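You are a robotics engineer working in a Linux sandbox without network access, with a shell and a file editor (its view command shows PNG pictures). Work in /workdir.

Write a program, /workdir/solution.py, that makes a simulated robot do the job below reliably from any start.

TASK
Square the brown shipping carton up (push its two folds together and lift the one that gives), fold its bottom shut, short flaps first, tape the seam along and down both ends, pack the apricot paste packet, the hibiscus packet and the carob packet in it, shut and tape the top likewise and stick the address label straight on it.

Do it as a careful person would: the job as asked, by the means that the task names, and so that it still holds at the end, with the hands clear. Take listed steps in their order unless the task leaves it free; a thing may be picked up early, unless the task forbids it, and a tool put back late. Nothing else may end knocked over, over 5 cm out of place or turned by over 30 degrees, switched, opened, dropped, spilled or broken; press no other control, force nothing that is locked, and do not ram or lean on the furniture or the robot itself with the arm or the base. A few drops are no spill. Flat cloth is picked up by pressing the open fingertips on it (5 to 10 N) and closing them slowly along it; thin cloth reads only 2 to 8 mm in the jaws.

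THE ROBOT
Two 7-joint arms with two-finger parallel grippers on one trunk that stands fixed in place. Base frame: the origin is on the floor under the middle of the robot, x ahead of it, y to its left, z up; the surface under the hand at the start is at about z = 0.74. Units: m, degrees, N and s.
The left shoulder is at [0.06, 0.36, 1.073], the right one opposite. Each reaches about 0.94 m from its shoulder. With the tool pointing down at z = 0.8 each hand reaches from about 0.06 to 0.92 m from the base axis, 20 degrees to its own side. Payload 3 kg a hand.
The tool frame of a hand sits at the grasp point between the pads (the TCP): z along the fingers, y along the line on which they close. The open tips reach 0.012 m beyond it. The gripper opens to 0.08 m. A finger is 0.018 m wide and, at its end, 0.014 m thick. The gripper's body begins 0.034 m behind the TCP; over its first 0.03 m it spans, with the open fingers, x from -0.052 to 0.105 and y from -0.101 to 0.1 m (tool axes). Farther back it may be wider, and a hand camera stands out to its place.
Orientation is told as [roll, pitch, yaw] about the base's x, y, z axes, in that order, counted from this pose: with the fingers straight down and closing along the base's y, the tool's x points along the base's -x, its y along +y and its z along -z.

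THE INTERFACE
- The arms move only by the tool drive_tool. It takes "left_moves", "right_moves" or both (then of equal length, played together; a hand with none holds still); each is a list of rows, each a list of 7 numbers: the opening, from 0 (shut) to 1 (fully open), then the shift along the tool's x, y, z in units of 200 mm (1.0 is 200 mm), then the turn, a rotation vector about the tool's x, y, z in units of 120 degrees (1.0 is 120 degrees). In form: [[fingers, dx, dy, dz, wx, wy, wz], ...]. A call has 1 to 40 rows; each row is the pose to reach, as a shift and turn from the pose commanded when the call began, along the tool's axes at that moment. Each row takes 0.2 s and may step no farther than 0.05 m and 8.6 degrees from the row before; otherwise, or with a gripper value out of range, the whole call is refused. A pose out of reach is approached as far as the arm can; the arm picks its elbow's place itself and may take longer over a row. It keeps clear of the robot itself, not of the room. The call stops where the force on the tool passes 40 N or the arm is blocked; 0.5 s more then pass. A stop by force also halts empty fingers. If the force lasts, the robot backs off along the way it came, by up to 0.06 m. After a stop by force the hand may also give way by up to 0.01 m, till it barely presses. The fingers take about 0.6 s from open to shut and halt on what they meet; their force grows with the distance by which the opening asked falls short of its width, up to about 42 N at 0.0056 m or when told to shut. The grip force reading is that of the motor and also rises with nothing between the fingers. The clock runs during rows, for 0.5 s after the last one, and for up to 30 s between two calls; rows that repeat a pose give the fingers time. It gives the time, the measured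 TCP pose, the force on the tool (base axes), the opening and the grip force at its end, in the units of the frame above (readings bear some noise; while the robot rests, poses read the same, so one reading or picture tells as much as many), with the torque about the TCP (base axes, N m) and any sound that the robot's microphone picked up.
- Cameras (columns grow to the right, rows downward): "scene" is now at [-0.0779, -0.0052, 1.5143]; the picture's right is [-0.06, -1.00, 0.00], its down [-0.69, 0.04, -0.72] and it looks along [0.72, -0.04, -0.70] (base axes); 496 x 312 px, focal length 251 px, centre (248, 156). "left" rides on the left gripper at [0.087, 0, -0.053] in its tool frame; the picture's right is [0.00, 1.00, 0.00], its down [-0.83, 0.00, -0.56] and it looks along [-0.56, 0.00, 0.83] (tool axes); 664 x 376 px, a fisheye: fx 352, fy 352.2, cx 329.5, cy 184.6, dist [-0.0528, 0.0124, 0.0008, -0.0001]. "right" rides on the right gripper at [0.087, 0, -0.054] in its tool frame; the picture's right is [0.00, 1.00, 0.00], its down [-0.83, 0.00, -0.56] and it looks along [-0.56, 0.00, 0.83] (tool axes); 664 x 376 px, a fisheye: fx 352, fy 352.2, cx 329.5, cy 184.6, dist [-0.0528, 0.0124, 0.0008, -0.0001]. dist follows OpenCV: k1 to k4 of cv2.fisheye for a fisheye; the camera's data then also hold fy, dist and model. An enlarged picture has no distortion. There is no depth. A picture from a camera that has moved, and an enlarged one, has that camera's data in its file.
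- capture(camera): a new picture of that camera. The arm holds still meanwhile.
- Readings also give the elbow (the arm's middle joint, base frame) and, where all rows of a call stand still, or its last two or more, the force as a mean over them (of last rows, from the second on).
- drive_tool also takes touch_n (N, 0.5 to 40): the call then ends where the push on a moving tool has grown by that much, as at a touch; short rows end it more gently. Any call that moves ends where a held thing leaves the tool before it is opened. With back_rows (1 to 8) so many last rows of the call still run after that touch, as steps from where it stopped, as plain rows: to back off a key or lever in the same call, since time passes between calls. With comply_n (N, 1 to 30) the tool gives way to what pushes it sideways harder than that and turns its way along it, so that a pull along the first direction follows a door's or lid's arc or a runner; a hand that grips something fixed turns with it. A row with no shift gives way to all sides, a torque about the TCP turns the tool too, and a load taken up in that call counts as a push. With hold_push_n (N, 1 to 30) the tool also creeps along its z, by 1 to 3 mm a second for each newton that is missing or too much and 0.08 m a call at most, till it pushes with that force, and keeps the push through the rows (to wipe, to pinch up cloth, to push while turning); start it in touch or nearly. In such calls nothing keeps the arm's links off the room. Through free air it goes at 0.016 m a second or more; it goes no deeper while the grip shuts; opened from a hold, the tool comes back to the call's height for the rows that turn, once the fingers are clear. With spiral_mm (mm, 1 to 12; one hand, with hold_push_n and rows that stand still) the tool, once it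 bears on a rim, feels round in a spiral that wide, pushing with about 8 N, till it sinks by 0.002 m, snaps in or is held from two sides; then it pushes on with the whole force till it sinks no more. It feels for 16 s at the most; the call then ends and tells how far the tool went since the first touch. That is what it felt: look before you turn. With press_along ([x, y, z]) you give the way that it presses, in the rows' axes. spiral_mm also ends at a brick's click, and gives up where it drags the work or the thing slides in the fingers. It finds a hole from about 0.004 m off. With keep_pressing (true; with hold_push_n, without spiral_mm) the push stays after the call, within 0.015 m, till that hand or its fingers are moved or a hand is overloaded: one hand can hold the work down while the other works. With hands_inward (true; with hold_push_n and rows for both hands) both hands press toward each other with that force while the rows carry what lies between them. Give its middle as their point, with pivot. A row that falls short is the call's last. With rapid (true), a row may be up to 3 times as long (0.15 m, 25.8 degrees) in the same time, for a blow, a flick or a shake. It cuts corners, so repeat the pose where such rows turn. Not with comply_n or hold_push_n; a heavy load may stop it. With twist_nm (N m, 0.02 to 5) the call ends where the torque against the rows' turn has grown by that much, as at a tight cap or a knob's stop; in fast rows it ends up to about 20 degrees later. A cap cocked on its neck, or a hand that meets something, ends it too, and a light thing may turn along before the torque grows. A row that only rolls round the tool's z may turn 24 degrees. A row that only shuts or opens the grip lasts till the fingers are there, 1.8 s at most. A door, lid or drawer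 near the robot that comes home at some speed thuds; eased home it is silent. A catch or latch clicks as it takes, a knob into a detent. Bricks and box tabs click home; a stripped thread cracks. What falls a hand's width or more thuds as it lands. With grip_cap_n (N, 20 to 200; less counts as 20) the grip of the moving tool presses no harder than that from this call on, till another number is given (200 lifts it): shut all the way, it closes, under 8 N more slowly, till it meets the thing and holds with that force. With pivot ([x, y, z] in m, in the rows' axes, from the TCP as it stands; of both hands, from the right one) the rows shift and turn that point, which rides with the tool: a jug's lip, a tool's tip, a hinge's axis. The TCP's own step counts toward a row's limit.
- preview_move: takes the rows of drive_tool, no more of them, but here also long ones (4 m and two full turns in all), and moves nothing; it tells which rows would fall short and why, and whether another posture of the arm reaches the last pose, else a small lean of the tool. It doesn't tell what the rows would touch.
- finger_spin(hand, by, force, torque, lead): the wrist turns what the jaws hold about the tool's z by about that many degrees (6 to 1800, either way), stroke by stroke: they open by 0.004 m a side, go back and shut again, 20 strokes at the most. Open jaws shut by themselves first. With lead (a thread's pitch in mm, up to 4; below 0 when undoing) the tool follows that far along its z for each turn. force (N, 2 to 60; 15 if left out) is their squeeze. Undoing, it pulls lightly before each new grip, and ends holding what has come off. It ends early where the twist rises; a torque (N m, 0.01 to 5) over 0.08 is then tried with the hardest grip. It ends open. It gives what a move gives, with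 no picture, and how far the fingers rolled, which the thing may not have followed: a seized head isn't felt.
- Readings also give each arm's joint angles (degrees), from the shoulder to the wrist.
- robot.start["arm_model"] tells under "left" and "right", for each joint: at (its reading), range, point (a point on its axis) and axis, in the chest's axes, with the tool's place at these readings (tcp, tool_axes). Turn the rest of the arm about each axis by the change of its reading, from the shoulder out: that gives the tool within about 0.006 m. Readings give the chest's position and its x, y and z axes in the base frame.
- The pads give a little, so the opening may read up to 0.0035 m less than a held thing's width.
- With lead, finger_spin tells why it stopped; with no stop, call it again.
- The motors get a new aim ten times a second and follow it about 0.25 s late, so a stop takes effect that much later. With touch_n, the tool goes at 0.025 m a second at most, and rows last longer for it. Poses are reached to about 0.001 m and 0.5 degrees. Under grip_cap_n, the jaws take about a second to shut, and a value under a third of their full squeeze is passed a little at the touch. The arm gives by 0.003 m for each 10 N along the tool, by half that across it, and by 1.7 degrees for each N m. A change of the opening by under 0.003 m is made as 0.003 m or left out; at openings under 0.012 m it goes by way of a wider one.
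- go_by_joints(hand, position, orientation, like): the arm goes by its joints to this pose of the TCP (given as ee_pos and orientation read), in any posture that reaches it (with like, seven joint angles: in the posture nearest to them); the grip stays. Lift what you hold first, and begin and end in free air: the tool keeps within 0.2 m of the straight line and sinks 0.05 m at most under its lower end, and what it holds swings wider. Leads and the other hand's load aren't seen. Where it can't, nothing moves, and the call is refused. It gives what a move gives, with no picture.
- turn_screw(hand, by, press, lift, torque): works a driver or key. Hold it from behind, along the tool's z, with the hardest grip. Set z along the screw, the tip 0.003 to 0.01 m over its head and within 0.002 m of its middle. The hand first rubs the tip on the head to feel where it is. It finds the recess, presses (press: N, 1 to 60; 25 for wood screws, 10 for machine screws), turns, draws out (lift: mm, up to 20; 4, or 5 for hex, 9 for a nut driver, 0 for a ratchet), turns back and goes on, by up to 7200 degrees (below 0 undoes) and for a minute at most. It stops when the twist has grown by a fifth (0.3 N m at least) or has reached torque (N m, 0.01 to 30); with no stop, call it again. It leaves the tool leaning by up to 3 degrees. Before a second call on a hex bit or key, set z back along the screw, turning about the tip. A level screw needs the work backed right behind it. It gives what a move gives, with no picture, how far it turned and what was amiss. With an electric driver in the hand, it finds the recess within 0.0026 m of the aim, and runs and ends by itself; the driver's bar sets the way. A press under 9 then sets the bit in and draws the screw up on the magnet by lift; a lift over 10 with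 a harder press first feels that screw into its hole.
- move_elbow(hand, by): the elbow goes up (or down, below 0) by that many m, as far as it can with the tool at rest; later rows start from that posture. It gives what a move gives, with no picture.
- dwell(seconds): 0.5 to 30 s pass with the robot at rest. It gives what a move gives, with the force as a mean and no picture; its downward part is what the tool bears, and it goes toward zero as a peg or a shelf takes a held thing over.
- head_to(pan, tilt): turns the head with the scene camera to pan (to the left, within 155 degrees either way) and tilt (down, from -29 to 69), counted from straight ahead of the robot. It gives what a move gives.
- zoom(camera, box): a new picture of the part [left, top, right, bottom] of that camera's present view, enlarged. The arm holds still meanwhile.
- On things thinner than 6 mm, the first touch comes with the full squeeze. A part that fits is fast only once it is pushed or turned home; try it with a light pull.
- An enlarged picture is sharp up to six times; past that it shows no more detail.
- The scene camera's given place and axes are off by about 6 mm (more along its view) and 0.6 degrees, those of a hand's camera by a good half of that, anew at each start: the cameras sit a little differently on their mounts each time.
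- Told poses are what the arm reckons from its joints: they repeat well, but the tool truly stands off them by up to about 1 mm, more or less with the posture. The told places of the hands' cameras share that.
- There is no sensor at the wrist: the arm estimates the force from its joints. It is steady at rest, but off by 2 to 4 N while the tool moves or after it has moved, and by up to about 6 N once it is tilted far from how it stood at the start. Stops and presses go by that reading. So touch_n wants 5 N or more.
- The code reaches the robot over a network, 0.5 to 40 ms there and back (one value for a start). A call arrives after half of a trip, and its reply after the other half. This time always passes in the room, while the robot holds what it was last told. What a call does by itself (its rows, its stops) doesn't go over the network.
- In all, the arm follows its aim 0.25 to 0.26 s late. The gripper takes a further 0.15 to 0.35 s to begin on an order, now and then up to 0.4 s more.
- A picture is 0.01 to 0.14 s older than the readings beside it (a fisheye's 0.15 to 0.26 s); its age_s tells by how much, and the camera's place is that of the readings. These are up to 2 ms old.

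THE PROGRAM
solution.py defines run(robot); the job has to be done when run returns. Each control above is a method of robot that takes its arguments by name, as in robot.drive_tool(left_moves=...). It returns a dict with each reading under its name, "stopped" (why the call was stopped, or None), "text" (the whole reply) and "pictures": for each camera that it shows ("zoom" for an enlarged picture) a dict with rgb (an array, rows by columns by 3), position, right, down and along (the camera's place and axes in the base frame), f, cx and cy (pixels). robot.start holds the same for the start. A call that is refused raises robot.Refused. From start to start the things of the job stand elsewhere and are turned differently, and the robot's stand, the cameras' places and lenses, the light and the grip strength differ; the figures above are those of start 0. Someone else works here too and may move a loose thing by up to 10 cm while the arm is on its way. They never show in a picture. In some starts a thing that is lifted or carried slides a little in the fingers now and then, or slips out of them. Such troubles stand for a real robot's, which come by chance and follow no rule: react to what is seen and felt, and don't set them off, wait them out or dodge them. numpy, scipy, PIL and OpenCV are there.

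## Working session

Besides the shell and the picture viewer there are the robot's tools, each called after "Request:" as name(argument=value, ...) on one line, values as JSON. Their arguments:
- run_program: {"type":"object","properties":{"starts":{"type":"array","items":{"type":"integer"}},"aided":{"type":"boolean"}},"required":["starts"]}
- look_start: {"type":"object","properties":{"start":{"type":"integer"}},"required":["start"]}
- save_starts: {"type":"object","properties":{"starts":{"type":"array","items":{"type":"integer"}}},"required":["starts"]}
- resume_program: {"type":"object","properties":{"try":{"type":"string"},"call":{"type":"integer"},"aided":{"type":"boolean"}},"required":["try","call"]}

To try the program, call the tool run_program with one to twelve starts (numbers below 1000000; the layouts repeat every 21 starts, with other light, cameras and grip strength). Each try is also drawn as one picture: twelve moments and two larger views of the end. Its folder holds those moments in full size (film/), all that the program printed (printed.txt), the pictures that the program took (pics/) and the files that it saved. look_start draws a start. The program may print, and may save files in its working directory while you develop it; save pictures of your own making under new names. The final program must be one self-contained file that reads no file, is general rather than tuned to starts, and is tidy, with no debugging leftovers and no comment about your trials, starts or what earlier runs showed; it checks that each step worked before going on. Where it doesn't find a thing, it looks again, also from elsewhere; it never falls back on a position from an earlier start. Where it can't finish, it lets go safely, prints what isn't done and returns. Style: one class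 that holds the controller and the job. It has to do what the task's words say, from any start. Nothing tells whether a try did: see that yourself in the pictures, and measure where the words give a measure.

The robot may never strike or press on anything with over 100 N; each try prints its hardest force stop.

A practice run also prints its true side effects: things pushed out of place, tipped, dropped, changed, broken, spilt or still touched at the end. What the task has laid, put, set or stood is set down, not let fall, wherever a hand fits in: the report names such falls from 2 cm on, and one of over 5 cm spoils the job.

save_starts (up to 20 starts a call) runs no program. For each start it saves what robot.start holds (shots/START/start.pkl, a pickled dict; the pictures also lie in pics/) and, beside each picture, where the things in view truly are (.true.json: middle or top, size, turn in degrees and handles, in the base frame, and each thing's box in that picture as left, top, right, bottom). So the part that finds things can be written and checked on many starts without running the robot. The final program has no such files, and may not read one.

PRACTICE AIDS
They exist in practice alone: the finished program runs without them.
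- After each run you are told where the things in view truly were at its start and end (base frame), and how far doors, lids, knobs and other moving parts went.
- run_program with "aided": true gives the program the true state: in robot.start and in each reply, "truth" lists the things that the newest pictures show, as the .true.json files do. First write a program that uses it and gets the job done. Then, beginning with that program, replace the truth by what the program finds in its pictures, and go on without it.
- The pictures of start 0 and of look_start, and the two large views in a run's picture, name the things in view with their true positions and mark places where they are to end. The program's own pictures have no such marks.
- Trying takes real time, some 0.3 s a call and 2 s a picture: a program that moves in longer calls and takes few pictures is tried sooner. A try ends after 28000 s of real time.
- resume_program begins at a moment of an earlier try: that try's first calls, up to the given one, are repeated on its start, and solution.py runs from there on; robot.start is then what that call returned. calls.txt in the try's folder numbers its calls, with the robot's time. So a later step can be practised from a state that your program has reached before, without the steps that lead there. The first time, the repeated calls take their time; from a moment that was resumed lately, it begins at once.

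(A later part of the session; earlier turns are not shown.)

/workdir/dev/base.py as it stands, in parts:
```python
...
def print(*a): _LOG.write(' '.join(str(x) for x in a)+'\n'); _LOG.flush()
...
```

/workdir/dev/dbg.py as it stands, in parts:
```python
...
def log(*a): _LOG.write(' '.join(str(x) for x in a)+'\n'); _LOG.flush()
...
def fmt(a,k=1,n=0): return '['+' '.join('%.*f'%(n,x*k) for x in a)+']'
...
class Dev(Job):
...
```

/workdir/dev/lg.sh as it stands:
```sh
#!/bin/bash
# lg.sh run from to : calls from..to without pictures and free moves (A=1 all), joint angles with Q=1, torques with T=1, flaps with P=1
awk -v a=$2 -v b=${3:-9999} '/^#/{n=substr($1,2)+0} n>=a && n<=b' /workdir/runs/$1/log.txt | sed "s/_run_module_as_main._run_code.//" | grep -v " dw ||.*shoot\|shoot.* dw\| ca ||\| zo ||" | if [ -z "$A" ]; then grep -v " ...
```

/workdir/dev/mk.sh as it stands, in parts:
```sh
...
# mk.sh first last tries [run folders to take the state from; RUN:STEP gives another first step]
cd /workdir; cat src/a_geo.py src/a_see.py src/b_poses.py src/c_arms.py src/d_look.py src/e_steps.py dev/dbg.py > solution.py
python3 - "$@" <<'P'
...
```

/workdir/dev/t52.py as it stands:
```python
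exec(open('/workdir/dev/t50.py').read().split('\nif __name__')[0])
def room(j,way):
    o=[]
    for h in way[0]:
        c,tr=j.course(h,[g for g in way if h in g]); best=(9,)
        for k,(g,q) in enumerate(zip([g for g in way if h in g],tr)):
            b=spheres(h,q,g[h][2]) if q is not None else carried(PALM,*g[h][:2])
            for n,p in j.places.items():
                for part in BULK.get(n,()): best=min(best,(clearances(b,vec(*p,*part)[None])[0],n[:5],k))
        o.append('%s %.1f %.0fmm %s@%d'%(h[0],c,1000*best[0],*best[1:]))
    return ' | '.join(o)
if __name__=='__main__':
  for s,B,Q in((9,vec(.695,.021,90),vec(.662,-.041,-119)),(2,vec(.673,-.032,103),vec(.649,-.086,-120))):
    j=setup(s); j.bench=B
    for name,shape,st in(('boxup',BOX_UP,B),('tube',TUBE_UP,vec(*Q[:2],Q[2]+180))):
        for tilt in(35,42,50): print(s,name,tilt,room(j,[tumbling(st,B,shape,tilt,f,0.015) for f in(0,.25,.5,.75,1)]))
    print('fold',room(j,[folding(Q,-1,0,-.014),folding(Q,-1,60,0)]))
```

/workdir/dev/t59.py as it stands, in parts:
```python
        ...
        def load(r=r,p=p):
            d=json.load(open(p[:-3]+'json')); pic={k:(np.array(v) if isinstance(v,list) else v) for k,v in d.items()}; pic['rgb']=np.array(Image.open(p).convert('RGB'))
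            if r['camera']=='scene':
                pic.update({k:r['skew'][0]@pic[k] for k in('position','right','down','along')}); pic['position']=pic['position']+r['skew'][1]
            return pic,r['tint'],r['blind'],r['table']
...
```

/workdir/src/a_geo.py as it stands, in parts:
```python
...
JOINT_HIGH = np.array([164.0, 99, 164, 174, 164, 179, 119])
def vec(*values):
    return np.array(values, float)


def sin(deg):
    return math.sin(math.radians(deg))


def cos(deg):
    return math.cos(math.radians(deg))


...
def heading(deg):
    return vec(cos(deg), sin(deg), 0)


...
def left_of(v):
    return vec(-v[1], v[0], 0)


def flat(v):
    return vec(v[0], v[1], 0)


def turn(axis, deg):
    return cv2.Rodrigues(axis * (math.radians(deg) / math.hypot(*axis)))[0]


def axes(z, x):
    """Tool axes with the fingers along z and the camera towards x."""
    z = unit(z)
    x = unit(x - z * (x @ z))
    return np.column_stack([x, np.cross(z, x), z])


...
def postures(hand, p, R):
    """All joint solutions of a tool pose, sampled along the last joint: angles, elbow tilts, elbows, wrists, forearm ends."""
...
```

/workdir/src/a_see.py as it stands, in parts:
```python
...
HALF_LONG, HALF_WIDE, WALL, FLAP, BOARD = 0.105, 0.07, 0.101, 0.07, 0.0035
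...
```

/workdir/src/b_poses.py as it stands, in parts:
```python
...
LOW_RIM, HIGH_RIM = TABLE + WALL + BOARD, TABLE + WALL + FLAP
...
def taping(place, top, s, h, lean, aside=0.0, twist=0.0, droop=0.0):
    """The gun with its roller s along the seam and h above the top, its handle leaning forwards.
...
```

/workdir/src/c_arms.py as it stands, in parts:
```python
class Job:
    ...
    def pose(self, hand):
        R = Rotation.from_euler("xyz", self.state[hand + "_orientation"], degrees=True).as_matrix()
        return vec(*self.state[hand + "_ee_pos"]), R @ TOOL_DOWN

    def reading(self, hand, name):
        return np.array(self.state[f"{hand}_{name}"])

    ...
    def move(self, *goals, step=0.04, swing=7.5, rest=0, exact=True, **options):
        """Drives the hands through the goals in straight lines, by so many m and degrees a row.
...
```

```bash
cd /workdir; cat src/a_geo.py | sed -n 60,185p; cat dev/t56.py | head -30; cat dev/t87.py
```

```text
def axes(z, x):
    """Tool axes with the fingers along z and the camera towards x."""
    z = unit(z)
    x = unit(x - z * (x @ z))
    return np.column_stack([x, np.cross(z, x), z])


def leaning(d, deg, camera=1):
    """Fingers down and leaning towards d, side by side across d; camera on the side of d or opposite."""
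    return axes(d * sin(deg) - Z * cos(deg), camera * (d * cos(deg) + Z * sin(deg)))


def placing(point, R, tool_point):
    """The pose with axes R that brings a point of the tool to a point of the room."""
    return np.asarray(point, float) - R @ np.asarray(tool_point, float), R


def beads(a, b, count, radius):
    """Spheres on a line, as rows of x, y, z, radius."""
    return vec(*a, radius) + np.arange(count)[:, None] / (count - 1) * vec(*np.subtract(b, a), 0)


PALM = np.vstack([beads((0, -0.077, -0.06), (0, 0.077, -0.06), 5, 0.03), beads((0, 0, -0.11), (0, 0, -0.25), 4, 0.05),
                  beads((0.04, 0, -0.07), (0.087, 0, -0.055), 2, 0.022), (-0.04, 0, -0.057, 0.02)])


def fingers(jaws):
    return np.array([(0, side * (0.04 * jaws + y), z, radius) for side in (-1, 1)
                     for y, z, radius in ((0.007, 0.002, 0.011), (0.013, -0.014, 0.013), (0.019, -0.03, 0.016))])


def links(q):
    """Axes of the left arm's upper arm, forearm and its bowed end, and the places of its elbow and wrist."""
    upper = turn(Z, -q[0]) @ turn(Y, q[1]) @ turn(Z, -q[2])
    lower = upper @ turn(Y, q[3])
    elbow = SHOULDER["left"] + upper @ vec(0.0825, 0, 0.316)
    return upper, lower, lower @ turn(Z, -q[4]), elbow, elbow + lower @ vec(-0.0825, 0, 0.384)


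def forward(hand, q):
    """The tool pose at the given joint angles."""
    bow, wrist = links(q)[2::2]
    flange, mirror = bow @ turn(Y, q[5]), MIRROR[hand]
    return (wrist + flange @ vec(-0.088, 0, 0.207)) * mirror, mirror[:, None] * (flange @ turn(Z, -q[6])) * mirror


def postures(hand, p, R):
    """All joint solutions of a tool pose, sampled along the last joint: angles, elbow tilts, elbows, wrists, forearm ends."""
    mirror = MIRROR[hand]
    p, R, shoulder = p * mirror, mirror[:, None] * R * mirror, SHOULDER["left"]
    q7 = np.radians(np.tile(np.arange(JOINT_LOW[6] + 2, JOINT_HIGH[6], 3.0), 2))
    branch = np.repeat([1.0, -1.0], len(q7) // 2)
    x6, z6 = np.outer(np.cos(q7), R[:, 0]) + np.outer(np.sin(q7), R[:, 1]), R[:, 2]
    d = p - 0.207 * z6 + 0.088 * x6 - shoulder
    upper, lower = math.hypot(0.316, 0.0825), math.hypot(0.384, 0.0825)
    crank = math.atan2(0.0825, 0.316)
    with np.errstate(invalid="ignore", divide="ignore"):
        q4 = np.arccos(((d * d).sum(1) - upper ** 2 - lower ** 2) / (2 * upper * lower))
        q4 += crank + math.atan2(0.0825, 0.384)
        dx, dz = upper * np.sin(crank - q4) - 0.0825, upper * np.cos(crank - q4) + 0.384
        along, side = d @ z6, (d * x6).sum(1)
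        q6 = branch * np.arccos(dz / np.hypot(along, side)) - np.arctan2(side, along)
        c6, s6, c4, s4 = (f(a)[:, None] for a in (q6, q4) for f in (np.cos, np.sin))
        z4, x5 = c6 * z6 - s6 * x6, c6 * x6 + s6 * z6
        x4 = (d - dz[:, None] * z4) / dx[:, None]
        y4 = np.cross(z4, x4)
        q5 = np.arctan2(-(x5 * y4).sum(1), (x5 * x4).sum(1))
        z3, x3 = c4 * z4 - s4 * x4, c4 * x4 + s4 * z4
        sign = np.where(y4[:, 1] * z3[:, 0] - y4[:, 0] * z3[:, 1] < 0, -1.0, 1.0)
        q2, q1 = sign * np.arccos(z3[:, 2]), np.arctan2(-sign * z3[:, 1], sign * z3[:, 0])
        y2 = np.column_stack([np.sin(q1), np.cos(q1), 0 * q1])
        q3 = np.arctan2(-(x3 * y2).sum(1), (x3 * np.cross(y2, z3)).sum(1))
        q = np.degrees(np.column_stack([q1, q2, q3, q4, q5, q6, q7]))
        q[:, 5] = wrap(q[:, 5] - 73) + 73
        ok = ((q > JOINT_LOW) & (q < JOINT_HIGH)).all(1)
        elbow = shoulder + 0.316 * z3 + 0.0825 * x3
        level = np.cross(Z, d)
        tilt = np.degrees(np.arccos(np.clip((y4 * level).sum(1) / np.linalg.norm(level, axis=1), -1, 1)))
    wrist = (d + shoulder)[ok]
    return q[ok], tilt[ok], elbow[ok] * mirror, wrist * mirror, (wrist - 0.08 * np.cross(z6, x6[ok])) * mirror


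def strains(q, tilt):
    """How awkward postures are: elbow swung out, joints near their ends, arm stretched, wrist straight or folded right back."""
    room = np.minimum(q - JOINT_LOW, JOINT_HIGH - q)
    return ((tilt / 45) ** 2 + np.clip(1 - room / vec(20, 20, 20, 25, 20, 20, 25), 0, 1) ** 2 @ vec(2, 2, 2, 7, 2, 2, 2)
            + np.clip(1 - q[:, 5] / 25, 0, 2) ** 2 + (np.maximum(q[:, 5] - 135, 0) / 8) ** 2 + (q[:, 0] / 150) ** 2 + (q[:, 2] / 90) ** 2)


def easing(hand, p):
    """The level direction from a point towards the middle of an arm's reach."""
    inward = flat(SHOULDER[hand] - p)
    return unit(inward) * (1 if np.linalg.norm(inward) > 0.33 else -1)


def spheres(hand, q, jaws):
    """The arm and its hand at the given joint angles, as rows of x, y, z, radius."""
    upper, lower, bow, elbow, wrist = links(q)
    inner, axle = -bow[:, 1], 0.08 * heading(90 - q[0])
    arm = np.vstack([beads(SHOULDER["left"] - axle, SHOULDER["left"] + axle, 2, 0.06), beads(SHOULDER["left"], elbow, 4, 0.07),
                     beads(elbow - 0.06 * upper[:, 1], elbow + 0.06 * upper[:, 1], 2, 0.057),
                     beads(elbow, wrist - 0.24 * lower[:, 2], 3, 0.06), beads(wrist, wrist + 0.08 * inner, 2, 0.052),
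                     beads(wrist - 0.18 * lower[:, 2] + 0.05 * inner, wrist - 0.05 * lower[:, 2] + 0.09 * inner, 3, 0.037)])
    return np.vstack([arm * (*MIRROR[hand], 1), carried(np.vstack([PALM, fingers(jaws)]), *forward(hand, q))])


def carried(balls, p, R):
    return np.column_stack([p + balls[:, :3] @ R.T, balls[:, 3]])


def gap(a, b):
    return (np.linalg.norm(a[:, None, :3] - b[:, :3], axis=2) - a[:, 3:] - b[:, 3]).min()


def clash(a, b):
    """How far the spheres of two arms come inside the room that the robot keeps free round their links."""
    a, b = (np.column_stack([balls[:, :3], balls[:, 3] + 0.018 * (balls[:, 3] > 0.035)]) for balls in (a, b))
    return (min(0, gap(a, b)) / 0.01) ** 2


def clearances(balls, blocks):
    """The least distance of spheres from each block: rows of x, y, yaw, middle and half sizes, as for block()."""
    dx, dy, up = balls[:, :1] - blocks[:, 0], balls[:, 1:2] - blocks[:, 1], balls[:, 2:3] - TABLE + 0 * blocks[:, 0]
    c, s = np.cos(np.radians(blocks[:, 2])), np.sin(np.radians(blocks[:, 2]))
    outside = abs(np.dstack([c * dx + s * dy, c * dy - s * dx, up]) - blocks[:, 3:6]) - blocks[:, 6:]
    return (np.linalg.norm(np.maximum(outside, 0), axis=2) + np.minimum(outside.max(2), 0) - balls[:, 3:]).min(0)
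exec(open('/workdir/dev/t52.py').read().split('\nif __name__')[0])
def restore(run,k):
    j=setup(int(run.split('start')[1])%21); j.__dict__.update(pickle.load(open('/workdir/runs/%s/state%02d.pkl'%(run,k),'rb'))); return j
np.set_printoptions(precision=3,suppress=True,linewidth=200)
exec(open('/workdir/dev/t56.py').read())
import time
for run in sys.argv[2:]:
    j=restore(run,3)
    for far in (60,52):
        j.gun_way=gun_way(far)
        t=time.time(); p=j.best_place(j.dock_cost,(25,10,40)); tr=j.course('left',[taping(p,HIGH_RIM,*x) for x in j.gun_way])[1]
        print(run,far,'%.3f %.3f %3d'%tuple(p),' '.join('%4.1f'%x for x in j.dock_cost(p)),*[None if tr[k] is None else np.round(tr[k]).astype(int) for k in (2,8)],'%.0fs'%(time.time()-t),flush=True)
        if sum(j.dock_cost(p))<10: break
```

```bash
cd /workdir; cat > dev/t90.py <<'E'
exec(open('/workdir/dev/t56.py').read())
for place in (vec(0.69,-0.014,26),vec(0.615,0.31,7),vec(0.69,0.0,10),vec(0.69,0.0,40),vec(0.69,0.0,55)):
  print('place',place)
  for tilt in (5,-10,20):
    GUN_AXES = axes(-X * sin(tilt) - Z * cos(tilt), -X)
    p,R,_=taping(place,HIGH_RIM,0.122,-0.012,70)['left']
    q,tl,el,*_=postures('left',p,R)
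    print(' tilt',tilt,len(q), ' | '.join('q7 %.0f tilt %.0f q1 %.0f q3 %.0f q5 %.0f q6 %.0f el z %.2f'%(a[6],b,a[0],a[2],a[4],a[5],e[2]) for a,b,e in list(zip(q,tl,el))[-8::2] if a[6]>0))
E
python3 dev/t90.py x
```

```text
place [ 0.69  -0.014 26.   ]
 tilt 5 0 
 tilt -10 0 
 tilt 20 12 q7 114 tilt 9 q1 18 q3 -11 q5 140 q6 52 el z 1.15 | q7 102 tilt 69 q1 -18 q3 71 q5 76 q6 21 el z 1.09 | q7 108 tilt 88 q1 -20 q3 87 q5 54 q6 13 el z 1.06 | q7 114 tilt 96 q1 160 q3 -87 q5 40 q6 10 el z 1.04
place [0.615 0.31  7.   ]
 tilt 5 1 
 tilt -10 0 
 tilt 20 0 
place [ 0.69  0.   10.  ]
 tilt 5 0 
 tilt -10 0 
 tilt 20 0 
place [ 0.69  0.   40.  ]
 tilt 5 14 q7 117 tilt 21 q1 25 q3 -26 q5 141 q6 62 el z 1.21 | q7 102 tilt 80 q1 -35 q3 81 q5 66 q6 10 el z 1.09 | q7 108 tilt 87 q1 -36 q3 87 q5 53 q6 6 el z 1.07 | q7 114 tilt 91 q1 -37 q3 89 q5 43 q6 4 el z 1.06
 tilt -10 4 
 tilt 20 26 q7 96 tilt 5 q1 14 q3 -6 q5 153 q6 52 el z 1.23 | q7 102 tilt 15 q1 24 q3 -20 q5 158 q6 55 el z 1.22 | q7 108 tilt 25 q1 33 q3 -32 q5 163 q6 57 el z 1.21
place [ 0.69  0.   55.  ]
 tilt 5 48 
 tilt -10 41 q7 96 tilt 79 q1 -48 q3 84 q5 73 q6 4 el z 1.11 | q7 102 tilt 85 q1 -49 q3 87 q5 62 q6 -0 el z 1.09 | q7 108 tilt 88 q1 -49 q3 89 q5 54 q6 -2 el z 1.08 | q7 114 tilt 90 q1 -49 q3 89 q5 46 q6 -4 el z 1.07
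 tilt 20 21 q7 39 tilt 50 q1 -42 q3 61 q5 156 q6 43 el z 1.19 | q7 45 tilt 42 q1 -38 q3 55 q5 158 q6 45 el z 1.21 | q7 51 tilt 35 q1 -33 q3 48 q5 160 q6 47 el z 1.23 | q7 57 tilt 27 q1 -26 q3 39 q5 162 q6 50 el z 1.25
```

```bash
cd /workdir; cat > dev/t90.py <<'E'
exec(open('/workdir/dev/t56.py').read())
JOINT_HIGH[6]=150
for place in (vec(0.69,-0.014,26),vec(0.615,0.31,7),vec(0.69,0.0,35),vec(0.69,0.0,45)):
  print('place',place)
  for tilt in (5,15):
   for lean in (60,70):
    GUN_AXES = axes(-X * sin(tilt) - Z * cos(tilt), -X)
    p,R,_=taping(place,HIGH_RIM,0.122,-0.012,lean)['left']
    q,tl,el,*_=postures('left',p,R)
    k=[i for i in np.argsort(q[:,2]) if q[i,6]>0 and abs(q[i,0])<90 and tl[i]<100]
    print(' tilt',tilt,'lean',lean, ' | '.join('q7 %.0f q3 %.0f q6 %.0f'%(q[i,6],q[i,2],q[i,5]) for i in k[::max(1,len(k)//7)]))
E
python3 dev/t90.py x; grep -n "JOINT_" src/a_geo.py | head -3
```

```text
place [ 0.69  -0.014 26.   ]
 tilt 5 lean 60 q7 132 q3 -62 q6 76 | q7 126 q3 -48 q6 72 | q7 120 q3 -28 q6 66 | q7 114 q3 5 q6 55 | q7 117 q3 63 q6 31 | q7 123 q3 75 q6 26 | q7 129 q3 83 q6 24 | q7 135 q3 88 q6 22
 tilt 5 lean 70 q7 141 q3 -57 q6 72 | q7 138 q3 -49 q6 70 | q7 135 q3 -39 q6 67 | q7 132 q3 -27 q6 64 | q7 129 q3 -10 q6 59 | q7 129 q3 54 q6 37 | q7 132 q3 65 q6 33 | q7 135 q3 72 q6 31 | q7 138 q3 77 q6 29 | q7 141 q3 82 q6 28 | q7 144 q3 86 q6 27 | q7 147 q3 89 q6 27
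 tilt 15 lean 60 q7 144 q3 -89 q6 69 | q7 120 q3 -47 q6 68 | q7 114 q3 -33 q6 64 | q7 108 q3 -15 q6 59 | q7 102 q3 9 q6 51 | q7 99 q3 73 q6 22 | q7 105 q3 85 q6 16
 tilt 15 lean 70 q7 132 q3 -49 q6 64 | q7 126 q3 -34 q6 61 | q7 120 q3 -14 q6 55 | q7 114 q3 13 q6 46 | q7 111 q3 54 q6 30 | q7 117 q3 78 q6 20 | q7 123 q3 86 q6 16
place [0.615 0.31  7.   ]
 tilt 5 lean 60 q7 138 q3 -70 q6 116 | q7 135 q3 -62 q6 114 | q7 132 q3 -53 q6 111 | q7 129 q3 -40 q6 107 | q7 126 q3 -15 q6 99 | q7 126 q3 17 q6 88 | q7 129 q3 42 q6 79 | q7 132 q3 55 q6 75 | q7 135 q3 65 q6 73 | q7 138 q3 73 q6 71 | q7 141 q3 80 q6 70 | q7 144 q3 87 q6 69
 tilt 5 lean 70 
 tilt 15 lean 60 q7 135 q3 -66 q6 114 | q7 129 q3 -54 q6 110 | q7 123 q3 -36 q6 103 | q7 120 q3 44 q6 70 | q7 126 q3 65 q6 60 | q7 132 q3 76 q6 56 | q7 138 q3 85 q6 53
 tilt 15 lean 70 q7 144 q3 -65 q6 108 | q7 141 q3 -58 q6 107 | q7 138 q3 -50 q6 104 | q7 135 q3 -40 q6 101 | q7 132 q3 -25 q6 95 | q7 132 q3 43 q6 69 | q7 135 q3 56 q6 64 | q7 138 q3 65 q6 60 | q7 141 q3 71 q6 58 | q7 144 q3 77 q6 56 | q7 147 q3 82 q6 55
place [ 0.69  0.   35.  ]
 tilt 5 lean 60 q7 126 q3 -61 q6 75 | q7 120 q3 -50 q6 72 | q7 114 q3 -36 q6 67 | q7 108 q3 -17 q6 61 | q7 102 q3 8 q6 52 | q7 99 q3 72 q6 19 | q7 105 q3 81 q6 13 | q7 111 q3 85 q6 10 | q7 117 q3 88 q6 8 | q7 123 q3 90 q6 7
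 tilt 5 lean 70 q7 135 q3 -57 q6 73 | q7 129 q3 -45 q6 70 | q7 123 q3 -30 q6 65 | q7 117 q3 -9 q6 58 | q7 111 q3 21 q6 46 | q7 114 q3 73 q6 19 | q7 120 q3 81 q6 15 | q7 126 q3 85 q6 12 | q7 132 q3 88 q6 10 | q7 138 q3 90 q6 9
 tilt 15 lean 60 q7 144 q3 -88 q6 67 | q7 111 q3 -43 q6 66 | q7 105 q3 -31 q6 63 | q7 99 q3 -16 q6 59 | q7 93 q3 1 q6 53 | q7 87 q3 20 q6 47 | q7 81 q3 40 q6 39 | q7 75 q3 61 q6 27
 tilt 15 lean 70 q7 126 q3 -50 q6 64 | q7 120 q3 -39 q6 62 | q7 114 q3 -26 q6 59 | q7 108 q3 -10 q6 54 | q7 102 q3 8 q6 48 | q7 96 q3 28 q6 41 | q7 90 q3 50 q6 31 | q7 87 q3 80 q6 13
place [ 0.69  0.   45.  ]
 tilt 5 lean 60 q7 120 q3 -61 q6 70 | q7 114 q3 -52 q6 68 | q7 108 q3 -41 q6 65 | q7 102 q3 -27 q6 60 | q7 96 q3 -10 q6 55 | q7 90 q3 9 q6 49 | q7 84 q3 28 q6 42 | q7 78 q3 45 q6 34 | q7 72 q3 61 q6 25 | q7 66 q3 77 q6 13
 tilt 5 lean 70 q7 129 q3 -58 q6 70 | q7 123 q3 -49 q6 67 | q7 117 q3 -37 q6 64 | q7 111 q3 -23 q6 59 | q7 105 q3 -6 q6 54 | q7 99 q3 13 q6 48 | q7 93 q3 32 q6 40 | q7 87 q3 51 q6 30 | q7 81 q3 71 q6 16
 tilt 15 lean 60 q7 144 q3 -87 q6 61 | q7 96 q3 -32 q6 60 | q7 87 q3 -12 q6 56 | q7 78 q3 11 q6 51 | q7 69 q3 32 q6 45 | q7 60 q3 49 q6 37 | q7 51 q3 63 q6 30 | q7 42 q3 74 q6 22 | q7 33 q3 83 q6 15
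 tilt 15 lean 70 q7 111 q3 -39 q6 60 | q7 102 q3 -21 q6 56 | q7 93 q3 -1 q6 51 | q7 84 q3 21 q6 45 | q7 75 q3 40 q6 39 | q7 66 q3 55 q6 31 | q7 57 q3 68 q6 23 | q7 48 q3 79 q6 16 | q7 39 q3 88 q6 9
16:JOINT_LOW = np.array([-164.0, -99, -164, 30, -164, -33, -209])
17:JOINT_HIGH = np.array([164.0, 99, 164, 174, 164, 179, 119])
110:    q7 = np.radians(np.tile(np.arange(JOINT_LOW[6] + 2, JOINT_HIGH[6], 3.0), 2))
```

```bash
cd /workdir; grep -n "SEE\|SAG" runs/092_start12/log.txt | sed -n 1,40p | tail -22; A=1 Q=1 dev/lg.sh 092_start12 172 184 | cut -c1-150; python3 - <<'E'
import pickle
d=pickle.load(open('/workdir/runs/092_start12/shot133.pkl','rb')) if 0 else None
import glob
f=sorted(glob.glob('/workdir/runs/092_start12/shot1[45]*.pkl'))
print(f)
d=pickle.load(open(f[-1],'rb')); print(d['T']['red tape gun'], d['box'], d['T']['C'])
E
```

```text
97:   SEE tube_model 0.71 [684 18] [282 91] err [3.1 1.1 0.3]
116:   SEE model 0.60 [685 -13] [91 -3 -4] err [8.2 1.8 1.2]
119:   SEE model 0.61 [685 -14] [91 -0 -0] err [7.8 1.5 1.1]
132:   SEE model 0.55 [684 -12] [91 83 -5] err [6.6 1.0 0.2]
135:   SEE model 0.54 [685 -12] [91 78 -2] err [7.6 0.9 0.3]
147:   SEE model 0.56 [691 -10] [25 79 -1] err [4.9 -1.8 -1.6]
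162:   SEE model 0.66 [691 -11] [25 92 49] err [3.6 -0.6 -1.4]
165:   SEE model 0.66 [690 -11] [25 92 49] err [2.7 -0.5 -1.4]
178:   SAG 1.8
182:   SAG 2.2
197:   SEE <lambda> 0.72 [689 -14] [26] err [3.0 -1.2 0.1]
200:   SAG 3.3
294:   SEE model 0.61 [689 -12] [25 98 36] err [3.0 -0.5 -1.3]
307:   SAG 0.6
311:   SAG 1.0
326:   SEE <lambda> 0.69 [690 -13] [26] err [3.8 -1.3 0.1]
329:   SAG 1.6
423:   SEE model 0.62 [690 -12] [25 88 34] err [3.8 -0.5 -1.0]
436:   SAG -0.5
440:   SAG 0.3
454:   SEE <lambda> 0.70 [690 -13] [26] err [3.1 -1.3 0.0]
457:   SAG 2.2
#172 tape.run_tape.press_top.roll L[870 80 1057] F[-2 2 2] o21.9 q[16 48 -8 73 119 62 104] || C[655 53 861] y-154 HELD red t[-29 19 6]g22 tilt90/90
#173 tape.run_tape.steady.approach.rise R[804 -137 1055] F[1 1 -1] o66.4 q[9 36 -1 76 50 61 86] || C[655 53 861] y-154 HELD red t[-29 19 6]g22 tilt90/
#174 tape.run_tape.steady.approach R[804 -137 1055] F[1 0 -1] o79.4 q[9 36 -1 76 50 61 86] || C[655 53 861] y-154 HELD red t[-29 19 6]g22 tilt90/90
#175 tape.run_tape.steady.approach.swing_to go | R[736 -118 1055] F[1 -0 -1] o79.4 q[14 29 0 84 25 65 42] || C[655 53 861] y-154 HELD red t[-29 19 6]g
#176 tape.run_tape.steady.approach.swing_to go | R[682 -125 1055] F[4 -1 0] o79.4 q[18 21 3 92 -1 67 -3] || C[655 53 861] y-154 HELD red t[-29 19 6]g2
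#177 tape.run_tape.steady.approach R[682 -124 1006] F[1 -0 0] o79.4 q[18 24 3 96 -2 60 -2] || C[655 53 861] y-154 HELD red t[-29 19 6]g22 tilt90/90
#178 tape.run_tape.steady R[641 -34 986] F[2 -0 1] o79.4 q[24 25 6 97 -3 58 7] || C[655 53 861] y-154 HELD red t[-29 19 7]g22 tilt90/90
#179 tape.run_tape.steady R[641 -34 926] F[3 -2 1] o79.4 q[24 29 6 99 -4 51 7] || C[655 53 861] y-154 HELD red t[-29 19 7]g22 tilt90/90
#180 tape.run_tape.steady R[642 -33 926] F[1 -4 9] o79.4 q[24 30 6 99 -4 51 7] || C[655 53 861] y-154 HELD red t[-29 19 7]g22 tilt90/90
#181 tape.run_tape.steady R[642 -33 926] F[-2 -6 15] o79.4 q[24 30 6 99 -4 51 7] || C[655 53 861] y-154 HELD red t[-29 19 7]g22 tilt90/90
#182 tape.run_tape.steady R[642 -33 926] F[-3 -6 18] o79.4 q[24 30 6 99 -4 51 7] || C[655 53 861] y-154 HELD red t[-29 19 7]g22 tilt90/90
#183 tape.run_tape.roll L[919 101 1012] F[-3 1 -4] o21.9 q[11 64 -4 52 114 59 118] || C[655 53 861] y-154 HELD red t[-29 18 7]g23 tilt90/90
#184 tape.run_tape.tape_wall.roll L[919 101 1013] F[-3 2 -4] o21.9 q[11 64 -4 52 114 59 118] || C[655 53 861] y-154 HELD red t[-30 18 6]g22 tilt90/90
['/workdir/runs/092_start12/shot149.pkl', '/workdir/runs/092_start12/shot151.pkl']
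{'name': 'red tape gun', 'centre': [0.504, 0.144, 1.123], 'size': [0.307, 0.125, 0.058], 'yaw': 22.0, 'tilt': 90, 'foot_top_z': [0.96, 1.285], 'handles': [[0.504, 0.145, 1.218]]} [ 6.90191628e-01 -1.10452197e-02  2.46256958e+01] {'name': 'brown shipping carton', 'centre': [0.655, 0.052, 0.861], 'size': [0.21, 0.101, 0.004], 'yaw': -154.0, 'tilt': 90, 'foot_top_z': [0.811, 0.912]}
```

```bash
cd /workdir; cat src/d_look.py | sed -n 60,164p; cat dev/t68.py | head -14
```

```text
    def survey(self, *names):
        """Looks for things from the parking places and, while one is missing, from along the table's edge."""
        front, ahead = frame(*self.table)
        self.park()
        shots = [self.shoot(hand) for hand in HANDS] + [self.shoot("scene", block(*self.table, (0.25, 0, 0.05), (0.25, 0.62, 0.05)))]
        viewpoints = [("left", 0.33), ("right", -0.3), ("left", 0.05), ("right", -0.05)]
        while True:
            for name in list(names):
                sightings = [self.spot(name, shot, front + 0.23 * ahead, 0.65, 0.003) for shot in shots]
                best, place = max(sightings, key=lambda sighting: sighting[0])
                if best > LIKE:
                    alike = [other for like, other in sightings if like > 0.7 * best and math.dist(other[:2], place[:2]) < 0.03]
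                    self.places[name] = vec(*np.mean(alike, 0)[:2], place[2])
                    names = [other for other in names if other != name]
            if not names:
                return
            if not viewpoints:
                raise RuntimeError("not found: " + ", ".join(names))
            hand, side = viewpoints.pop(0)
            self.swing_to(hand, self.hover({hand: (front + 0.08 * ahead + side * left_of(ahead), leaning(ahead, 0, -1), 1.0)}, 1.1))
            shots = [self.shoot(hand)]
            self.park(hand)

    def see_carton(self, model, *guesses):
        """The carton's place and shape in the head's picture, near one of the guesses or wherever it has got to."""
        x, y, yaw, *shape = guesses[0]
        shot = self.shoot("scene", block(x, y, 0, (0, 0, 0.12), (0.24, 0.28, 0.12)))
        views = [chart(*shot, vec(x, y, TABLE + 0.12), 0.35, 0.0015, blur=1.5)]
        fits = [fit(views, model, guess) for guess in guesses]
        if max(likeness(views, model(*values)) for values in fits) < 0.5:
            fits += search(views, model, "brown", 0.2, self.on_table, yaw + vec(-24, -12, 0, 12, 24), shape)
        values = max(fits, key=lambda values: agreement(views, model(*values)))
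        if likeness(views, model(*values)) < 0.2:
            raise RuntimeError("the carton does not have the shape that it should")
        return values

    def see_flat(self, *guesses):
        self.park()
        self.places["carton"] = self.see_carton(flat_model, *guesses)
        return self.places["carton"]

    def measure_box(self, place, short, long):
        """Measures the standing carton; the arguments tell where it is expected and how its flaps are bent."""
        values = self.see_carton(box_model(self.rim), (*place, min(short, 72), min(long, 72)))
        self.box, self.bends = values[:3], possible(self.rim, *values[3:])

    def see_box(self, place, short, long):
        self.park()
        self.measure_box(place, short, long)

    def see_label(self, model, place, height):
        """How like a model the head's picture is round a place, and the place that fits best."""
        shot = self.shoot("scene", block(*place, (0, 0, height), (0.14, 0.14, 0.04)))
        views = [chart(*shot, vec(*place[:2], TABLE + height), 0.15, 0.0012, blur=1.5)]
        found = fit(views, model, place, (0.005, 0.005, 3))
        return likeness(views, model(*found)), found

    def see_droop(self):
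        """By how many degrees the gun's roller hangs down from the jaws, going by the handle in the hand's picture."""
        picture, tint, *_ = self.shoot("left")
        p, R = self.pose("left")
        back = GUN_AXES @ R.T
        view = chart(shifted(picture, back, GRIP - back @ p), tint, (), None, vec(-0.115, -0.022, 0.015), 0.04, 0.0002)
        droop, sunk, *_ = fit([view], handle_model, (0, 0, 0, 0), (4, 0.004, 0.002, 3))
        return droop + math.degrees(sunk / (ROLLER - GRIP)[0])

    def measure_flat(self):
        """Measures the flat carton from two opposite sides, so that a hand camera's errors cancel, and sets the head right by it."""
        self.skew = np.eye(3), np.zeros(3)
        before = self.see_flat(self.places["carton"])
        centre = frame(*before)[0]
        hand = min(HANDS, key=lambda hand: np.linalg.norm(centre - SHOULDER[hand]))
        out = unit(flat(centre - SHOULDER[hand]))
        fits, slots = [], 0
        for d in (left_of(out), -left_of(out)):
            self.approach({hand: (centre - 0.08 * out - 0.11 * d + 1.02 * Z, leaning(d, 0, -1), 1.0)}, height=1.02)
            views = [chart(*self.shoot(hand), centre + (TABLE + 0.01) * Z, 0.3, 0.0012, blur=2)]
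            fits.append(fit(views, flat_model, before))
            slots += agreement(views, slots_model(*fits[-1])) - agreement(views, slots_model(*fits[-1] + 180 * Z))
        after = self.see_flat(before)
        if math.dist(before[:2], after[:2]) > 0.012 or math.dist(fits[0][:2], fits[1][:2]) > 0.05:
            raise RuntimeError("the carton has moved")
        seen, true = self.see_carton(flat_model, (*after, 0)), np.mean(fits, 0)
        spin = turn(Z, true[2] - seen[2])
        self.skew = spin, flat(true) - spin @ flat(seen) - Z * seen[3] / 1000
        self.places["carton"] = true + 180 * (slots < 0) * Z

    def reach_for(self, name, grasps):
        """Brings a hand close to a thing, looking at it from there until it is where it was thought; gives the easiest grasp."""
        for _ in range(4):
            place = self.places[name]
            choice = self.easiest(grasps(place), name, 0.5 * np.arange(len(grasps(place))))
            way = grasps(place)[choice]
            (hand,) = way[0]
            self.approach(*way)
            like, found = self.spot(name, self.shoot(hand), place, 0.22, 0.0012)
            if like > LIKE:
                found[2] = place[2] + wrap(found[2] - place[2], 180 if name in PACKETS else 360)
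                self.places[name] = found
                if near(found, place, 0.02, 12):
                    return grasps(found)[choice][1:]
            else:
                self.survey(name)
        raise RuntimeError(f"the {name} was not where it had been seen")
exec(open('/workdir/dev/t56.py').read())
import json,glob
from PIL import Image
def loadpic(f):
    d=json.load(open(f[:-4]+'.json')); d={k:(np.array(v) if isinstance(v,list) else v) for k,v in d.items()}; d['rgb']=np.array(Image.open(f).convert('RGB')); return d
def shots(run):
    pk=sorted(glob.glob('/workdir/runs/%s/shot*.pkl'%run)); pics=[f for f in sorted(glob.glob('/workdir/runs/%s/pics/*.png'%run)) if not f.endswith('scene.png') and '/000_' not in f]
    for a,b in zip(pk,pics):
        s=pickle.load(open(a,'rb')); p=loadpic(b)
        if s['camera']=='scene': p=shifted(p,*s['skew'])
        s['shot']=(p,s['tint'],s['blind'],s['table']); s['file']=b; yield s
if __name__=='__main__':
  for run in sys.argv[2:]:
    out=[]
```

```bash
cd /workdir; for r in runs/092_*; do echo "== $r"; awk '/^STEP/{s=$2} (s==7||s==16) && /SEE|SAG|STEP/{print}' $r/log.txt | sed 's/^ *//; s/ at call.*//; s/SEE model [0-9.]* \[[^]]*\]//; s/SEE <lambda> [0-9.]* \[[^]]*\] \[[^]]*\]/L/; s/tape the.*//' | tr '\n' ' ' | sed 's/STEP/\n STEP/g; s/SAG //g'; echo; done | grep -v '^$' | cut -c1-170
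```

```text
== runs/092_start0
 STEP 7   [24 93 51] err [-2.2 -4.5 -0.5] 2.2 2.9 L err [-4.3 -6.3 -0.3] 1.0  [24 91 87] err [-3.7 -5.5 -0.7] 
 STEP 16   [24 92 48] err [-5.2 -3.9 -0.9] 0.7 0.5 L err [-3.6 -6.0 0.0] 0.1  [24 90 88] err [-4.9 -3.7 -1.1] 
== runs/092_start1
 STEP 7   [10 91 50] err [-0.9 -0.8 1.0] 1.2 0.8 L err [4.9 -1.0 0.8] 1.1  [11 83 86] err [2.0 -0.5 2.0] 
 STEP 16   [9 91 46] err [2.8 -1.4 0.9] 1.9 1.8 L err [5.0 -2.5 0.3] 1.4  [9 80 86] err [1.8 -0.8 1.4] 
== runs/092_start10
 STEP 7   [23 90 49] err [-1.9 0.7 -1.3] 0.1 0.1 L err [-1.9 -0.3 -0.5] 0.5  [24 91 87] err [-1.5 -0.3 -0.6] 
 STEP 16   [22 92 48] err [-3.2 0.7 -2.1] -1.4 -0.6 L err [-0.7 -0.1 -1.8] 0.9  [22 90 87] err [-0.4 1.0 -2.3] 
== runs/092_start12
 STEP 7   [25 92 49] err [2.7 -0.5 -1.4] 1.8 2.2 L err [3.0 -1.2 0.1] 3.3 
 STEP 7   [25 98 36] err [3.0 -0.5 -1.3] 0.6 1.0 L err [3.8 -1.3 0.1] 1.6 
 STEP 7   [25 88 34] err [3.8 -0.5 -1.0] -0.5 0.3 L err [3.1 -1.3 0.0] 2.2 
== runs/092_start14
 STEP 7   [24 91 52] err [-0.6 -2.7 -1.7] 1.1 1.0 L err [-3.5 -3.7 -0.9] 2.2  [25 89 67] err [-1.7 -3.5 -1.4] 
 STEP 16   [24 89 49] err [-4.6 -2.0 -3.1] 0.1 1.2 L err [-3.1 -3.6 -1.5] 0.2  [24 90 89] err [-3.3 -1.8 -2.6] 
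== runs/092_start15
 STEP 7   [25 93 50] err [5.0 -5.0 -0.4] 2.9 4.6 L err [0.4 -5.3 -0.1] 3.0  [25 87 80] err [2.0 -5.8 -0.6] 
 STEP 16   [24 90 47] err [0.1 -3.2 -1.1] 2.5 2.4 L err [2.4 -4.7 -1.1] 3.2 
 STEP 16   [24 88 99] err [2.1 -2.8 -0.6] 1.8 1.9 L err [4.3 -3.9 0.1] 2.5 
 STEP 16   [24 88 88] err [2.0 -2.5 -0.7] 2.8 1.1 L err [4.2 -3.2 -0.1] 8.1 
== runs/092_start16
 STEP 7   [5 88 51] err [-3.3 -0.9 0.4] 1.8 5.2 L err [1.2 -1.9 -2.3] 7.5  [6 91 86] err [-2.8 -0.2 -0.0] 
 STEP 16   [6 91 48] err [-5.9 -1.2 -0.4] 1.0 5.0 L err [-2.0 -5.1 -2.5] 3.4  [6 86 87] err [-5.3 -1.7 -0.3] 
== runs/092_start18
 STEP 7   [25 91 51] err [-2.5 -1.8 -1.0] -0.4 -0.4 L err [-4.1 -2.4 -0.9] 2.9  [26 89 87] err [-1.6 -1.6 -0.6] 
 STEP 16   [25 90 49] err [-3.0 0.5 -2.3] -1.4 -0.4 L err [0.2 -0.8 -1.0] 0.4  [25 95 88] err [-1.7 0.7 -1.9] 
== runs/092_start2
 STEP 7   [24 88 53] err [6.6 1.8 -0.9] 1.2 1.9 L err [3.7 0.4 -0.3] 1.2  [25 90 66] err [6.1 1.8 -1.2] 
 STEP 16   [23 90 48] err [-3.9 -0.4 -1.7] 3.8 2.9 L err [-1.4 -1.6 -1.1] 2.2  [24 91 92] err [-2.8 -0.7 -1.2] 
== runs/092_start4
 STEP 7   [9 90 50] err [0.3 -0.8 0.1] 0.7 2.0 L err [2.4 -1.6 -0.8] 1.1  [10 81 86] err [1.1 -0.4 -0.1] 
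 STEP 16   [7 89 49] err [-0.5 -0.8 0.1] 1.4 2.4 L err [4.6 -2.9 -0.8] 0.8  [7 82 86] err [-0.2 -1.7 0.4] 
== runs/092_start5
 STEP 7   [25 92 50] err [0.4 -3.2 -1.0] 0.1 -0.2 L err [-4.4 -5.6 -0.8] -0.8  [28 89 86] err [-3.3 -4.6 -0.8] 
 STEP 16   [24 90 47] err [0.3 -1.9 -1.8] -4.3 -4.0 L err [1.0 -3.6 -1.1] -0.1  [24 90 87] err [0.6 -0.6 -2.0] 
== runs/092_start9
 STEP 7   [23 91 52] err [-0.8 -5.0 -0.6] 0.6 0.9 L err [-3.3 -6.5 -1.0] 0.0  [24 88 81] err [-3.1 -5.4 -1.5] 
 STEP 16   [23 91 48] err [-3.5 -3.5 -2.0] -0.2 0.6 L err [-0.5 -4.9 -2.0] 0.6  [23 90 87] err [-1.9 -4.1 -2.1] 
```

```bash
cd /workdir; cat > dev/xfar.py <<'E'

def run(robot):
    j=Dev(robot); j.load='tape gun'
    place,top=vec(*PLACE),TOP; t=heading(place[2]); n=left_of(t); radius=0.0125; end=HALF_LONG+BOARD+radius
    j.aim['left']=(*j.pose('left'),0.0)
    off=np.zeros(3); width=j.reading('left','opening')
    def gun(s,h,lean,yaw=0,roll=0):
        p,R,_=taping(place,top,s,h,lean,droop=DROOP)['left']; c=flat(place)+s*t+(top+h)*Z; Q=turn(Z,yaw)@turn(t,roll)
        return {'left':(c+Q@(p-c)+off,Q@R,0.0)}
    def go(*a,**k):
        j.sounds=''; j.move(gun(*a,**k),step=0.003,exact=False,rest=2)
        log('   X',fmt(a[:2],1000),a[2:],k,'off %.1f'%(1000*off@t),'Tn %.2f Tz %.2f'%(j.reading('left','torque')@n,j.reading('left','torque')[2]),'o%.1f'%(1000*j.reading('left','opening')),'q7 %.0f'%j.reading('left','joint angles')[6],j.sounds)
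    off[2]=(j.pose('left')[0]-taping(place,top,0.098,radius,50,droop=DROOP)['left'][0])[2]
    j.move(gun(0.104,radius,50),gun(end-0.005,radius+0.002,50),gun(end+0.009,0.004,50),gun(end+0.009,-0.012,LEAN,**KW),step=0.003,exact=False)
    off+=0.009*t
    BODY
E
cat > dev/xf.sh <<'E'
#!/bin/bash
# xf.sh 'constants' 'body'
cd /workdir; cat src/a_geo.py src/a_see.py src/b_poses.py src/c_arms.py src/d_look.py src/e_steps.py dev/dbg.py > solution.py
python3 - "$1" "$2" <<'P'
import sys
s=open('dev/xfar.py').read().replace('BODY',sys.argv[2].replace('\n','\n    '))
open('solution.py','a').write('\n'+sys.argv[1]+'\n'+s)
P
python3 -m pyflakes solution.py
E
chmod +x dev/xf.sh; dev/xf.sh 'PLACE,TOP,DROOP,LEAN,KW=(0.69019,-0.01105,24.626),HIGH_RIM+BOARD,0.5,58,{}' 'go(end,-0.012,LEAN)
for k in range(12):
    off-=0.0015*t; go(end,-0.012,LEAN)
    if j.reading("left","opening")>width+0.0002: break
for k,yaw in enumerate((0,1.5,3,4.5,0,-1.5,-3,-4.5)):
    off-=0.0007*t; go(end,-0.012-0.003*k,LEAN,yaw=yaw)'
```

```text
python3.13: No module named pyflakes
```

Request:
resume_program(try="092_start12", call=182, aided=true)

```text
start 12: the program ran to its end; ended at 430 s after 21 calls; force stops 0; side effects: parcel back bottom is still touched; parcel front bottom is still touched; parcel gun is still touched; picture: runs/093_start12/film.png
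truly, at the start (base frame, m): brown shipping carton middle [0.715, -0.007, 0.742], turned -110.0 degrees; apricot paste packet middle [0.677, 0.433, 0.759], turned 6.0 degrees; brown shipping carton inside top [0.673, 0.008, 0.813], turned -110.0 degrees; hibiscus packet middle [0.686, 0.349, 0.764], turned 6.0 degrees; carob packet middle [0.695, 0.264, 0.762], turned 6.0 degrees; address label middle [0.648, -0.343, 0.815], turned -91.0 degrees; brown shipping carton back wall middle [0.667, -0.139, 0.751], turned to 178.0 degrees (shut 90.0, open 0.0); brown shipping carton back bottom flap middle [0.586, -0.109, 0.751], turned to 0.0 degrees (shut 90.0, open 0.0); brown shipping carton right bottom flap middle [0.578, -0.143, 0.744], turned to -0.0 degrees (shut 90.0, open 0.0); brown shipping carton back top flap middle [0.748, -0.168, 0.751], turned to 0.0 degrees (shut 90.0, open 0.0); packet tray middle [0.686, 0.349, 0.746], turned -84.0 degrees; label feeder middle [0.674, -0.344, 0.777], turned -91.0 degrees; brown shipping carton front bottom flap middle [0.634, 0.022, 0.742], turned to 0.0 degrees (shut 90.0, open 0.0); brown shipping carton left wall middle [0.727, 0.026, 0.748], turned to 2.0 degrees (shut 90.0, open 0.0); brown shipping carton front top flap middle [0.796, -0.037, 0.742], turned to 0.0 degrees (shut 90.0, open 0.0); brown shipping carton left bottom flap middle [0.65, 0.054, 0.748], turned to 0.0 degrees (shut 90.0, open 0.0)
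truly, at the end (base frame, m): brown shipping carton middle [0.655, 0.054, 0.861], turned -154.0 degrees; apricot paste packet middle [0.677, 0.433, 0.759], turned 6.0 degrees; brown shipping carton inside top [0.687, -0.011, 0.906], turned -154.0 degrees; hibiscus packet middle [0.686, 0.349, 0.764], turned 6.0 degrees; carob packet middle [0.695, 0.264, 0.762], turned 6.0 degrees; address label middle [0.648, -0.343, 0.815], turned -91.0 degrees; brown shipping carton right bottom flap middle [0.622, -0.044, 0.908], turned to 90.0 degrees (shut 90.0, open 0.0); red tape gun middle [0.875, 0.064, 0.99], turned -160.0 degrees; brown shipping carton back bottom flap middle [0.7, -0.045, 0.912], turned to 90.3 degrees (shut 90.0, open 0.0); brown shipping carton front bottom flap middle [0.671, 0.022, 0.912], turned to 90.3 degrees (shut 90.0, open 0.0); brown shipping carton right wall middle [0.589, -0.059, 0.861], turned to 88.6 degrees (shut 90.0, open 0.0); brown shipping carton back wall middle [0.715, -0.077, 0.861], turned to 91.4 degrees (shut 90.0, open 0.0); brown shipping carton left bottom flap middle [0.749, 0.02, 0.908], turned to 90.0 degrees (shut 90.0, open 0.0); brown shipping carton right top flap middle [0.589, -0.058, 0.779], turned to -0.0 degrees (shut 90.0, open 0.0); brown shipping carton left wall middle [0.782, 0.035, 0.861], turned to 88.6 degrees (shut 90.0, open 0.0); brown shipping carton back top flap middle [0.715, -0.076, 0.775], turned to 1.1 degrees (shut 90.0, open 0.0)
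truly, parts that move: brown shipping carton back wall turns from 90 (shut) to 0 (open) degrees: 178 at the start, 45 to 178 on the way, 91.4 at the end; brown shipping carton back bottom flap turns from 90 (shut) to 0 (open) degrees: 0 at the start, 0 to 90.3 on the way, 90.3 at the end; brown shipping carton right bottom flap turns from 90 (shut) to 0 (open) degrees: -0 at the start, -0 to 143.8 on the way, 90 at the end; brown shipping carton back top flap turns from 90 (shut) to 0 (open) degrees: 0 at the start, 0 to 2.1 on the way, 1.1 at the end; brown shipping carton front bottom flap turns from 90 (shut) to 0 (open) degrees: 0 at the start, -0.2 to 90.3 on the way, 90.3 at the end; brown shipping carton left wall turns from 90 (shut) to 0 (open) degrees: 2 at the start, 2 to 135 on the way, 88.6 at the end; brown shipping carton front top flap turns from 90 (shut) to 0 (open) degrees: 0 at the start, 0 to 2.2 on the way, 1.1 at the end; brown shipping carton left bottom flap turns from 90 (shut) to 0 (open) degrees: 0 at the start, 0 to 145.8 on the way, 90 at the end
```

```bash
cd /workdir; grep "   X" runs/093_start12/log.txt
```

```text
   X [121 -12] (58,) {} off 9.0 Tn -0.07 Tz 0.41 o21.9 q7 116 
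   X [121 -12] (58,) {} off 7.5 Tn -0.06 Tz 0.41 o21.9 q7 116 
   X [121 -12] (58,) {} off 6.0 Tn 0.04 Tz 0.38 o21.9 q7 115 
   X [121 -12] (58,) {} off 4.5 Tn -0.00 Tz 0.38 o21.9 q7 115 
   X [121 -12] (58,) {} off 3.0 Tn 0.09 Tz 0.47 o21.9 q7 115 
   X [121 -12] (58,) {} off 1.5 Tn 0.06 Tz 0.40 o21.9 q7 114 
   X [121 -12] (58,) {} off -0.0 Tn -0.03 Tz 0.38 o21.9 q7 114 
   X [121 -12] (58,) {} off -1.5 Tn -0.08 Tz 0.39 o21.9 q7 114 
   X [121 -12] (58,) {} off -3.0 Tn -0.08 Tz 0.35 o21.9 q7 113 
   X [121 -12] (58,) {} off -4.5 Tn -0.12 Tz 0.36 o21.9 q7 113 
   X [121 -12] (58,) {} off -6.0 Tn -0.40 Tz 0.43 o21.9 q7 113 
   X [121 -12] (58,) {} off -7.5 Tn -0.46 Tz 0.37 o22.4 q7 113 
   X [121 -12] (58,) {'yaw': 0} off -8.2 Tn -0.43 Tz 0.35 o22.4 q7 113 
   X [121 -15] (58,) {'yaw': 1.5} off -8.9 Tn -0.46 Tz 0.28 o22.4 q7 111 
   X [121 -18] (58,) {'yaw': 3} off -9.6 Tn -0.39 Tz 0.43 o22.4 q7 110 
   X [121 -21] (58,) {'yaw': 4.5} off -10.3 Tn -0.43 Tz 0.35 o22.7 q7 107 
   X [121 -24] (58,) {'yaw': 0} off -11.0 Tn -0.29 Tz 0.29 o22.7 q7 112 
   X [121 -27] (58,) {'yaw': -1.5} off -11.7 Tn -0.32 Tz 0.37 o22.7 q7 113 
   X [121 -30] (58,) {'yaw': -3} off -12.4 Tn -0.26 Tz 0.48 o23.0 q7 114 
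   X [121 -33] (58,) {'yaw': -4.5} off -13.1 Tn -0.39 Tz 0.56 o23.0 q7 115 
```

```bash
cd /workdir; cat > dev/t90.py <<'E'
exec(open('/workdir/dev/t56.py').read())
JOINT_HIGH[6]=150
for place in (vec(0.69,-0.014,25),vec(0.615,0.31,7)):
  t=heading(place[2])
  for roll in (0,10,20,30,-10,-20):
   for lean in (70,):
    p,R,_=taping(place,HIGH_RIM,0.122,-0.012,lean)['left']; c=flat(place)+0.122*t+(HIGH_RIM-0.012)*Z; Q=turn(t,roll)
    q,tl,el,*_=postures('left',c+Q@(p-c),Q@R)
    k=[i for i in np.argsort(q[:,2]) if q[i,6]>0 and abs(q[i,0])<90 and abs(q[i,2])<45]
    print(place[2],' roll',roll,'hand z',np.round(Q@R[:,2],2), ' | '.join('q7 %.0f q3 %.0f q5 %.0f q6 %.0f'%(q[i,6],q[i,2],q[i,4],q[i,5]) for i in k[::max(1,len(k)//3)]))
E
python3 dev/t90.py x
```

```text
25.0  roll 0 hand z [ 0.5  -0.87  0.03] q7 135 q3 -33 q5 137 q6 66 | q7 132 q3 -18 q5 125 q6 61 | q7 129 q3 10 q5 102 q6 53 | q7 129 q3 35 q5 78 q6 45
25.0  roll 10 hand z [ 0.49 -0.86 -0.14] q7 144 q3 -28 q5 120 q6 56 | q7 144 q3 36 q5 60 q6 39
25.0  roll 20 hand z [ 0.47 -0.82 -0.31] 
25.0  roll 30 hand z [ 0.45 -0.76 -0.47] 
25.0  roll -10 hand z [ 0.49 -0.85  0.2 ] q7 132 q3 -42 q5 155 q6 76 | q7 129 q3 -32 q5 146 q6 74 | q7 126 q3 -20 q5 136 q6 71 | q7 123 q3 -5 q5 124 q6 66 | q7 120 q3 22 q5 102 q6 57
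25.0  roll -20 hand z [ 0.47 -0.8   0.37] q7 126 q3 -31 q5 156 q6 82 | q7 123 q3 -21 q5 147 q6 79 | q7 120 q3 -9 q5 136 q6 76 | q7 117 q3 7 q5 122 q6 71
7.0  roll 0 hand z [ 0.2  -0.98  0.03] 
7.0  roll 10 hand z [ 0.2  -0.97 -0.14] q7 141 q3 -25 q5 105 q6 95 | q7 141 q3 7 q5 75 q6 86 | q7 144 q3 37 q5 47 q6 78
7.0  roll 20 hand z [ 0.2  -0.93 -0.31] q7 141 q3 -30 q5 100 q6 92 | q7 141 q3 -8 q5 80 q6 85 | q7 144 q3 25 q5 51 q6 76 | q7 147 q3 40 q5 36 q6 72
7.0  roll 30 hand z [ 0.19 -0.86 -0.47] q7 144 q3 2 q5 62 q6 77 | q7 147 q3 22 q5 44 q6 72
7.0  roll -10 hand z [ 0.2  -0.96  0.2 ] 
7.0  roll -20 hand z [ 0.19 -0.91  0.37] 
```

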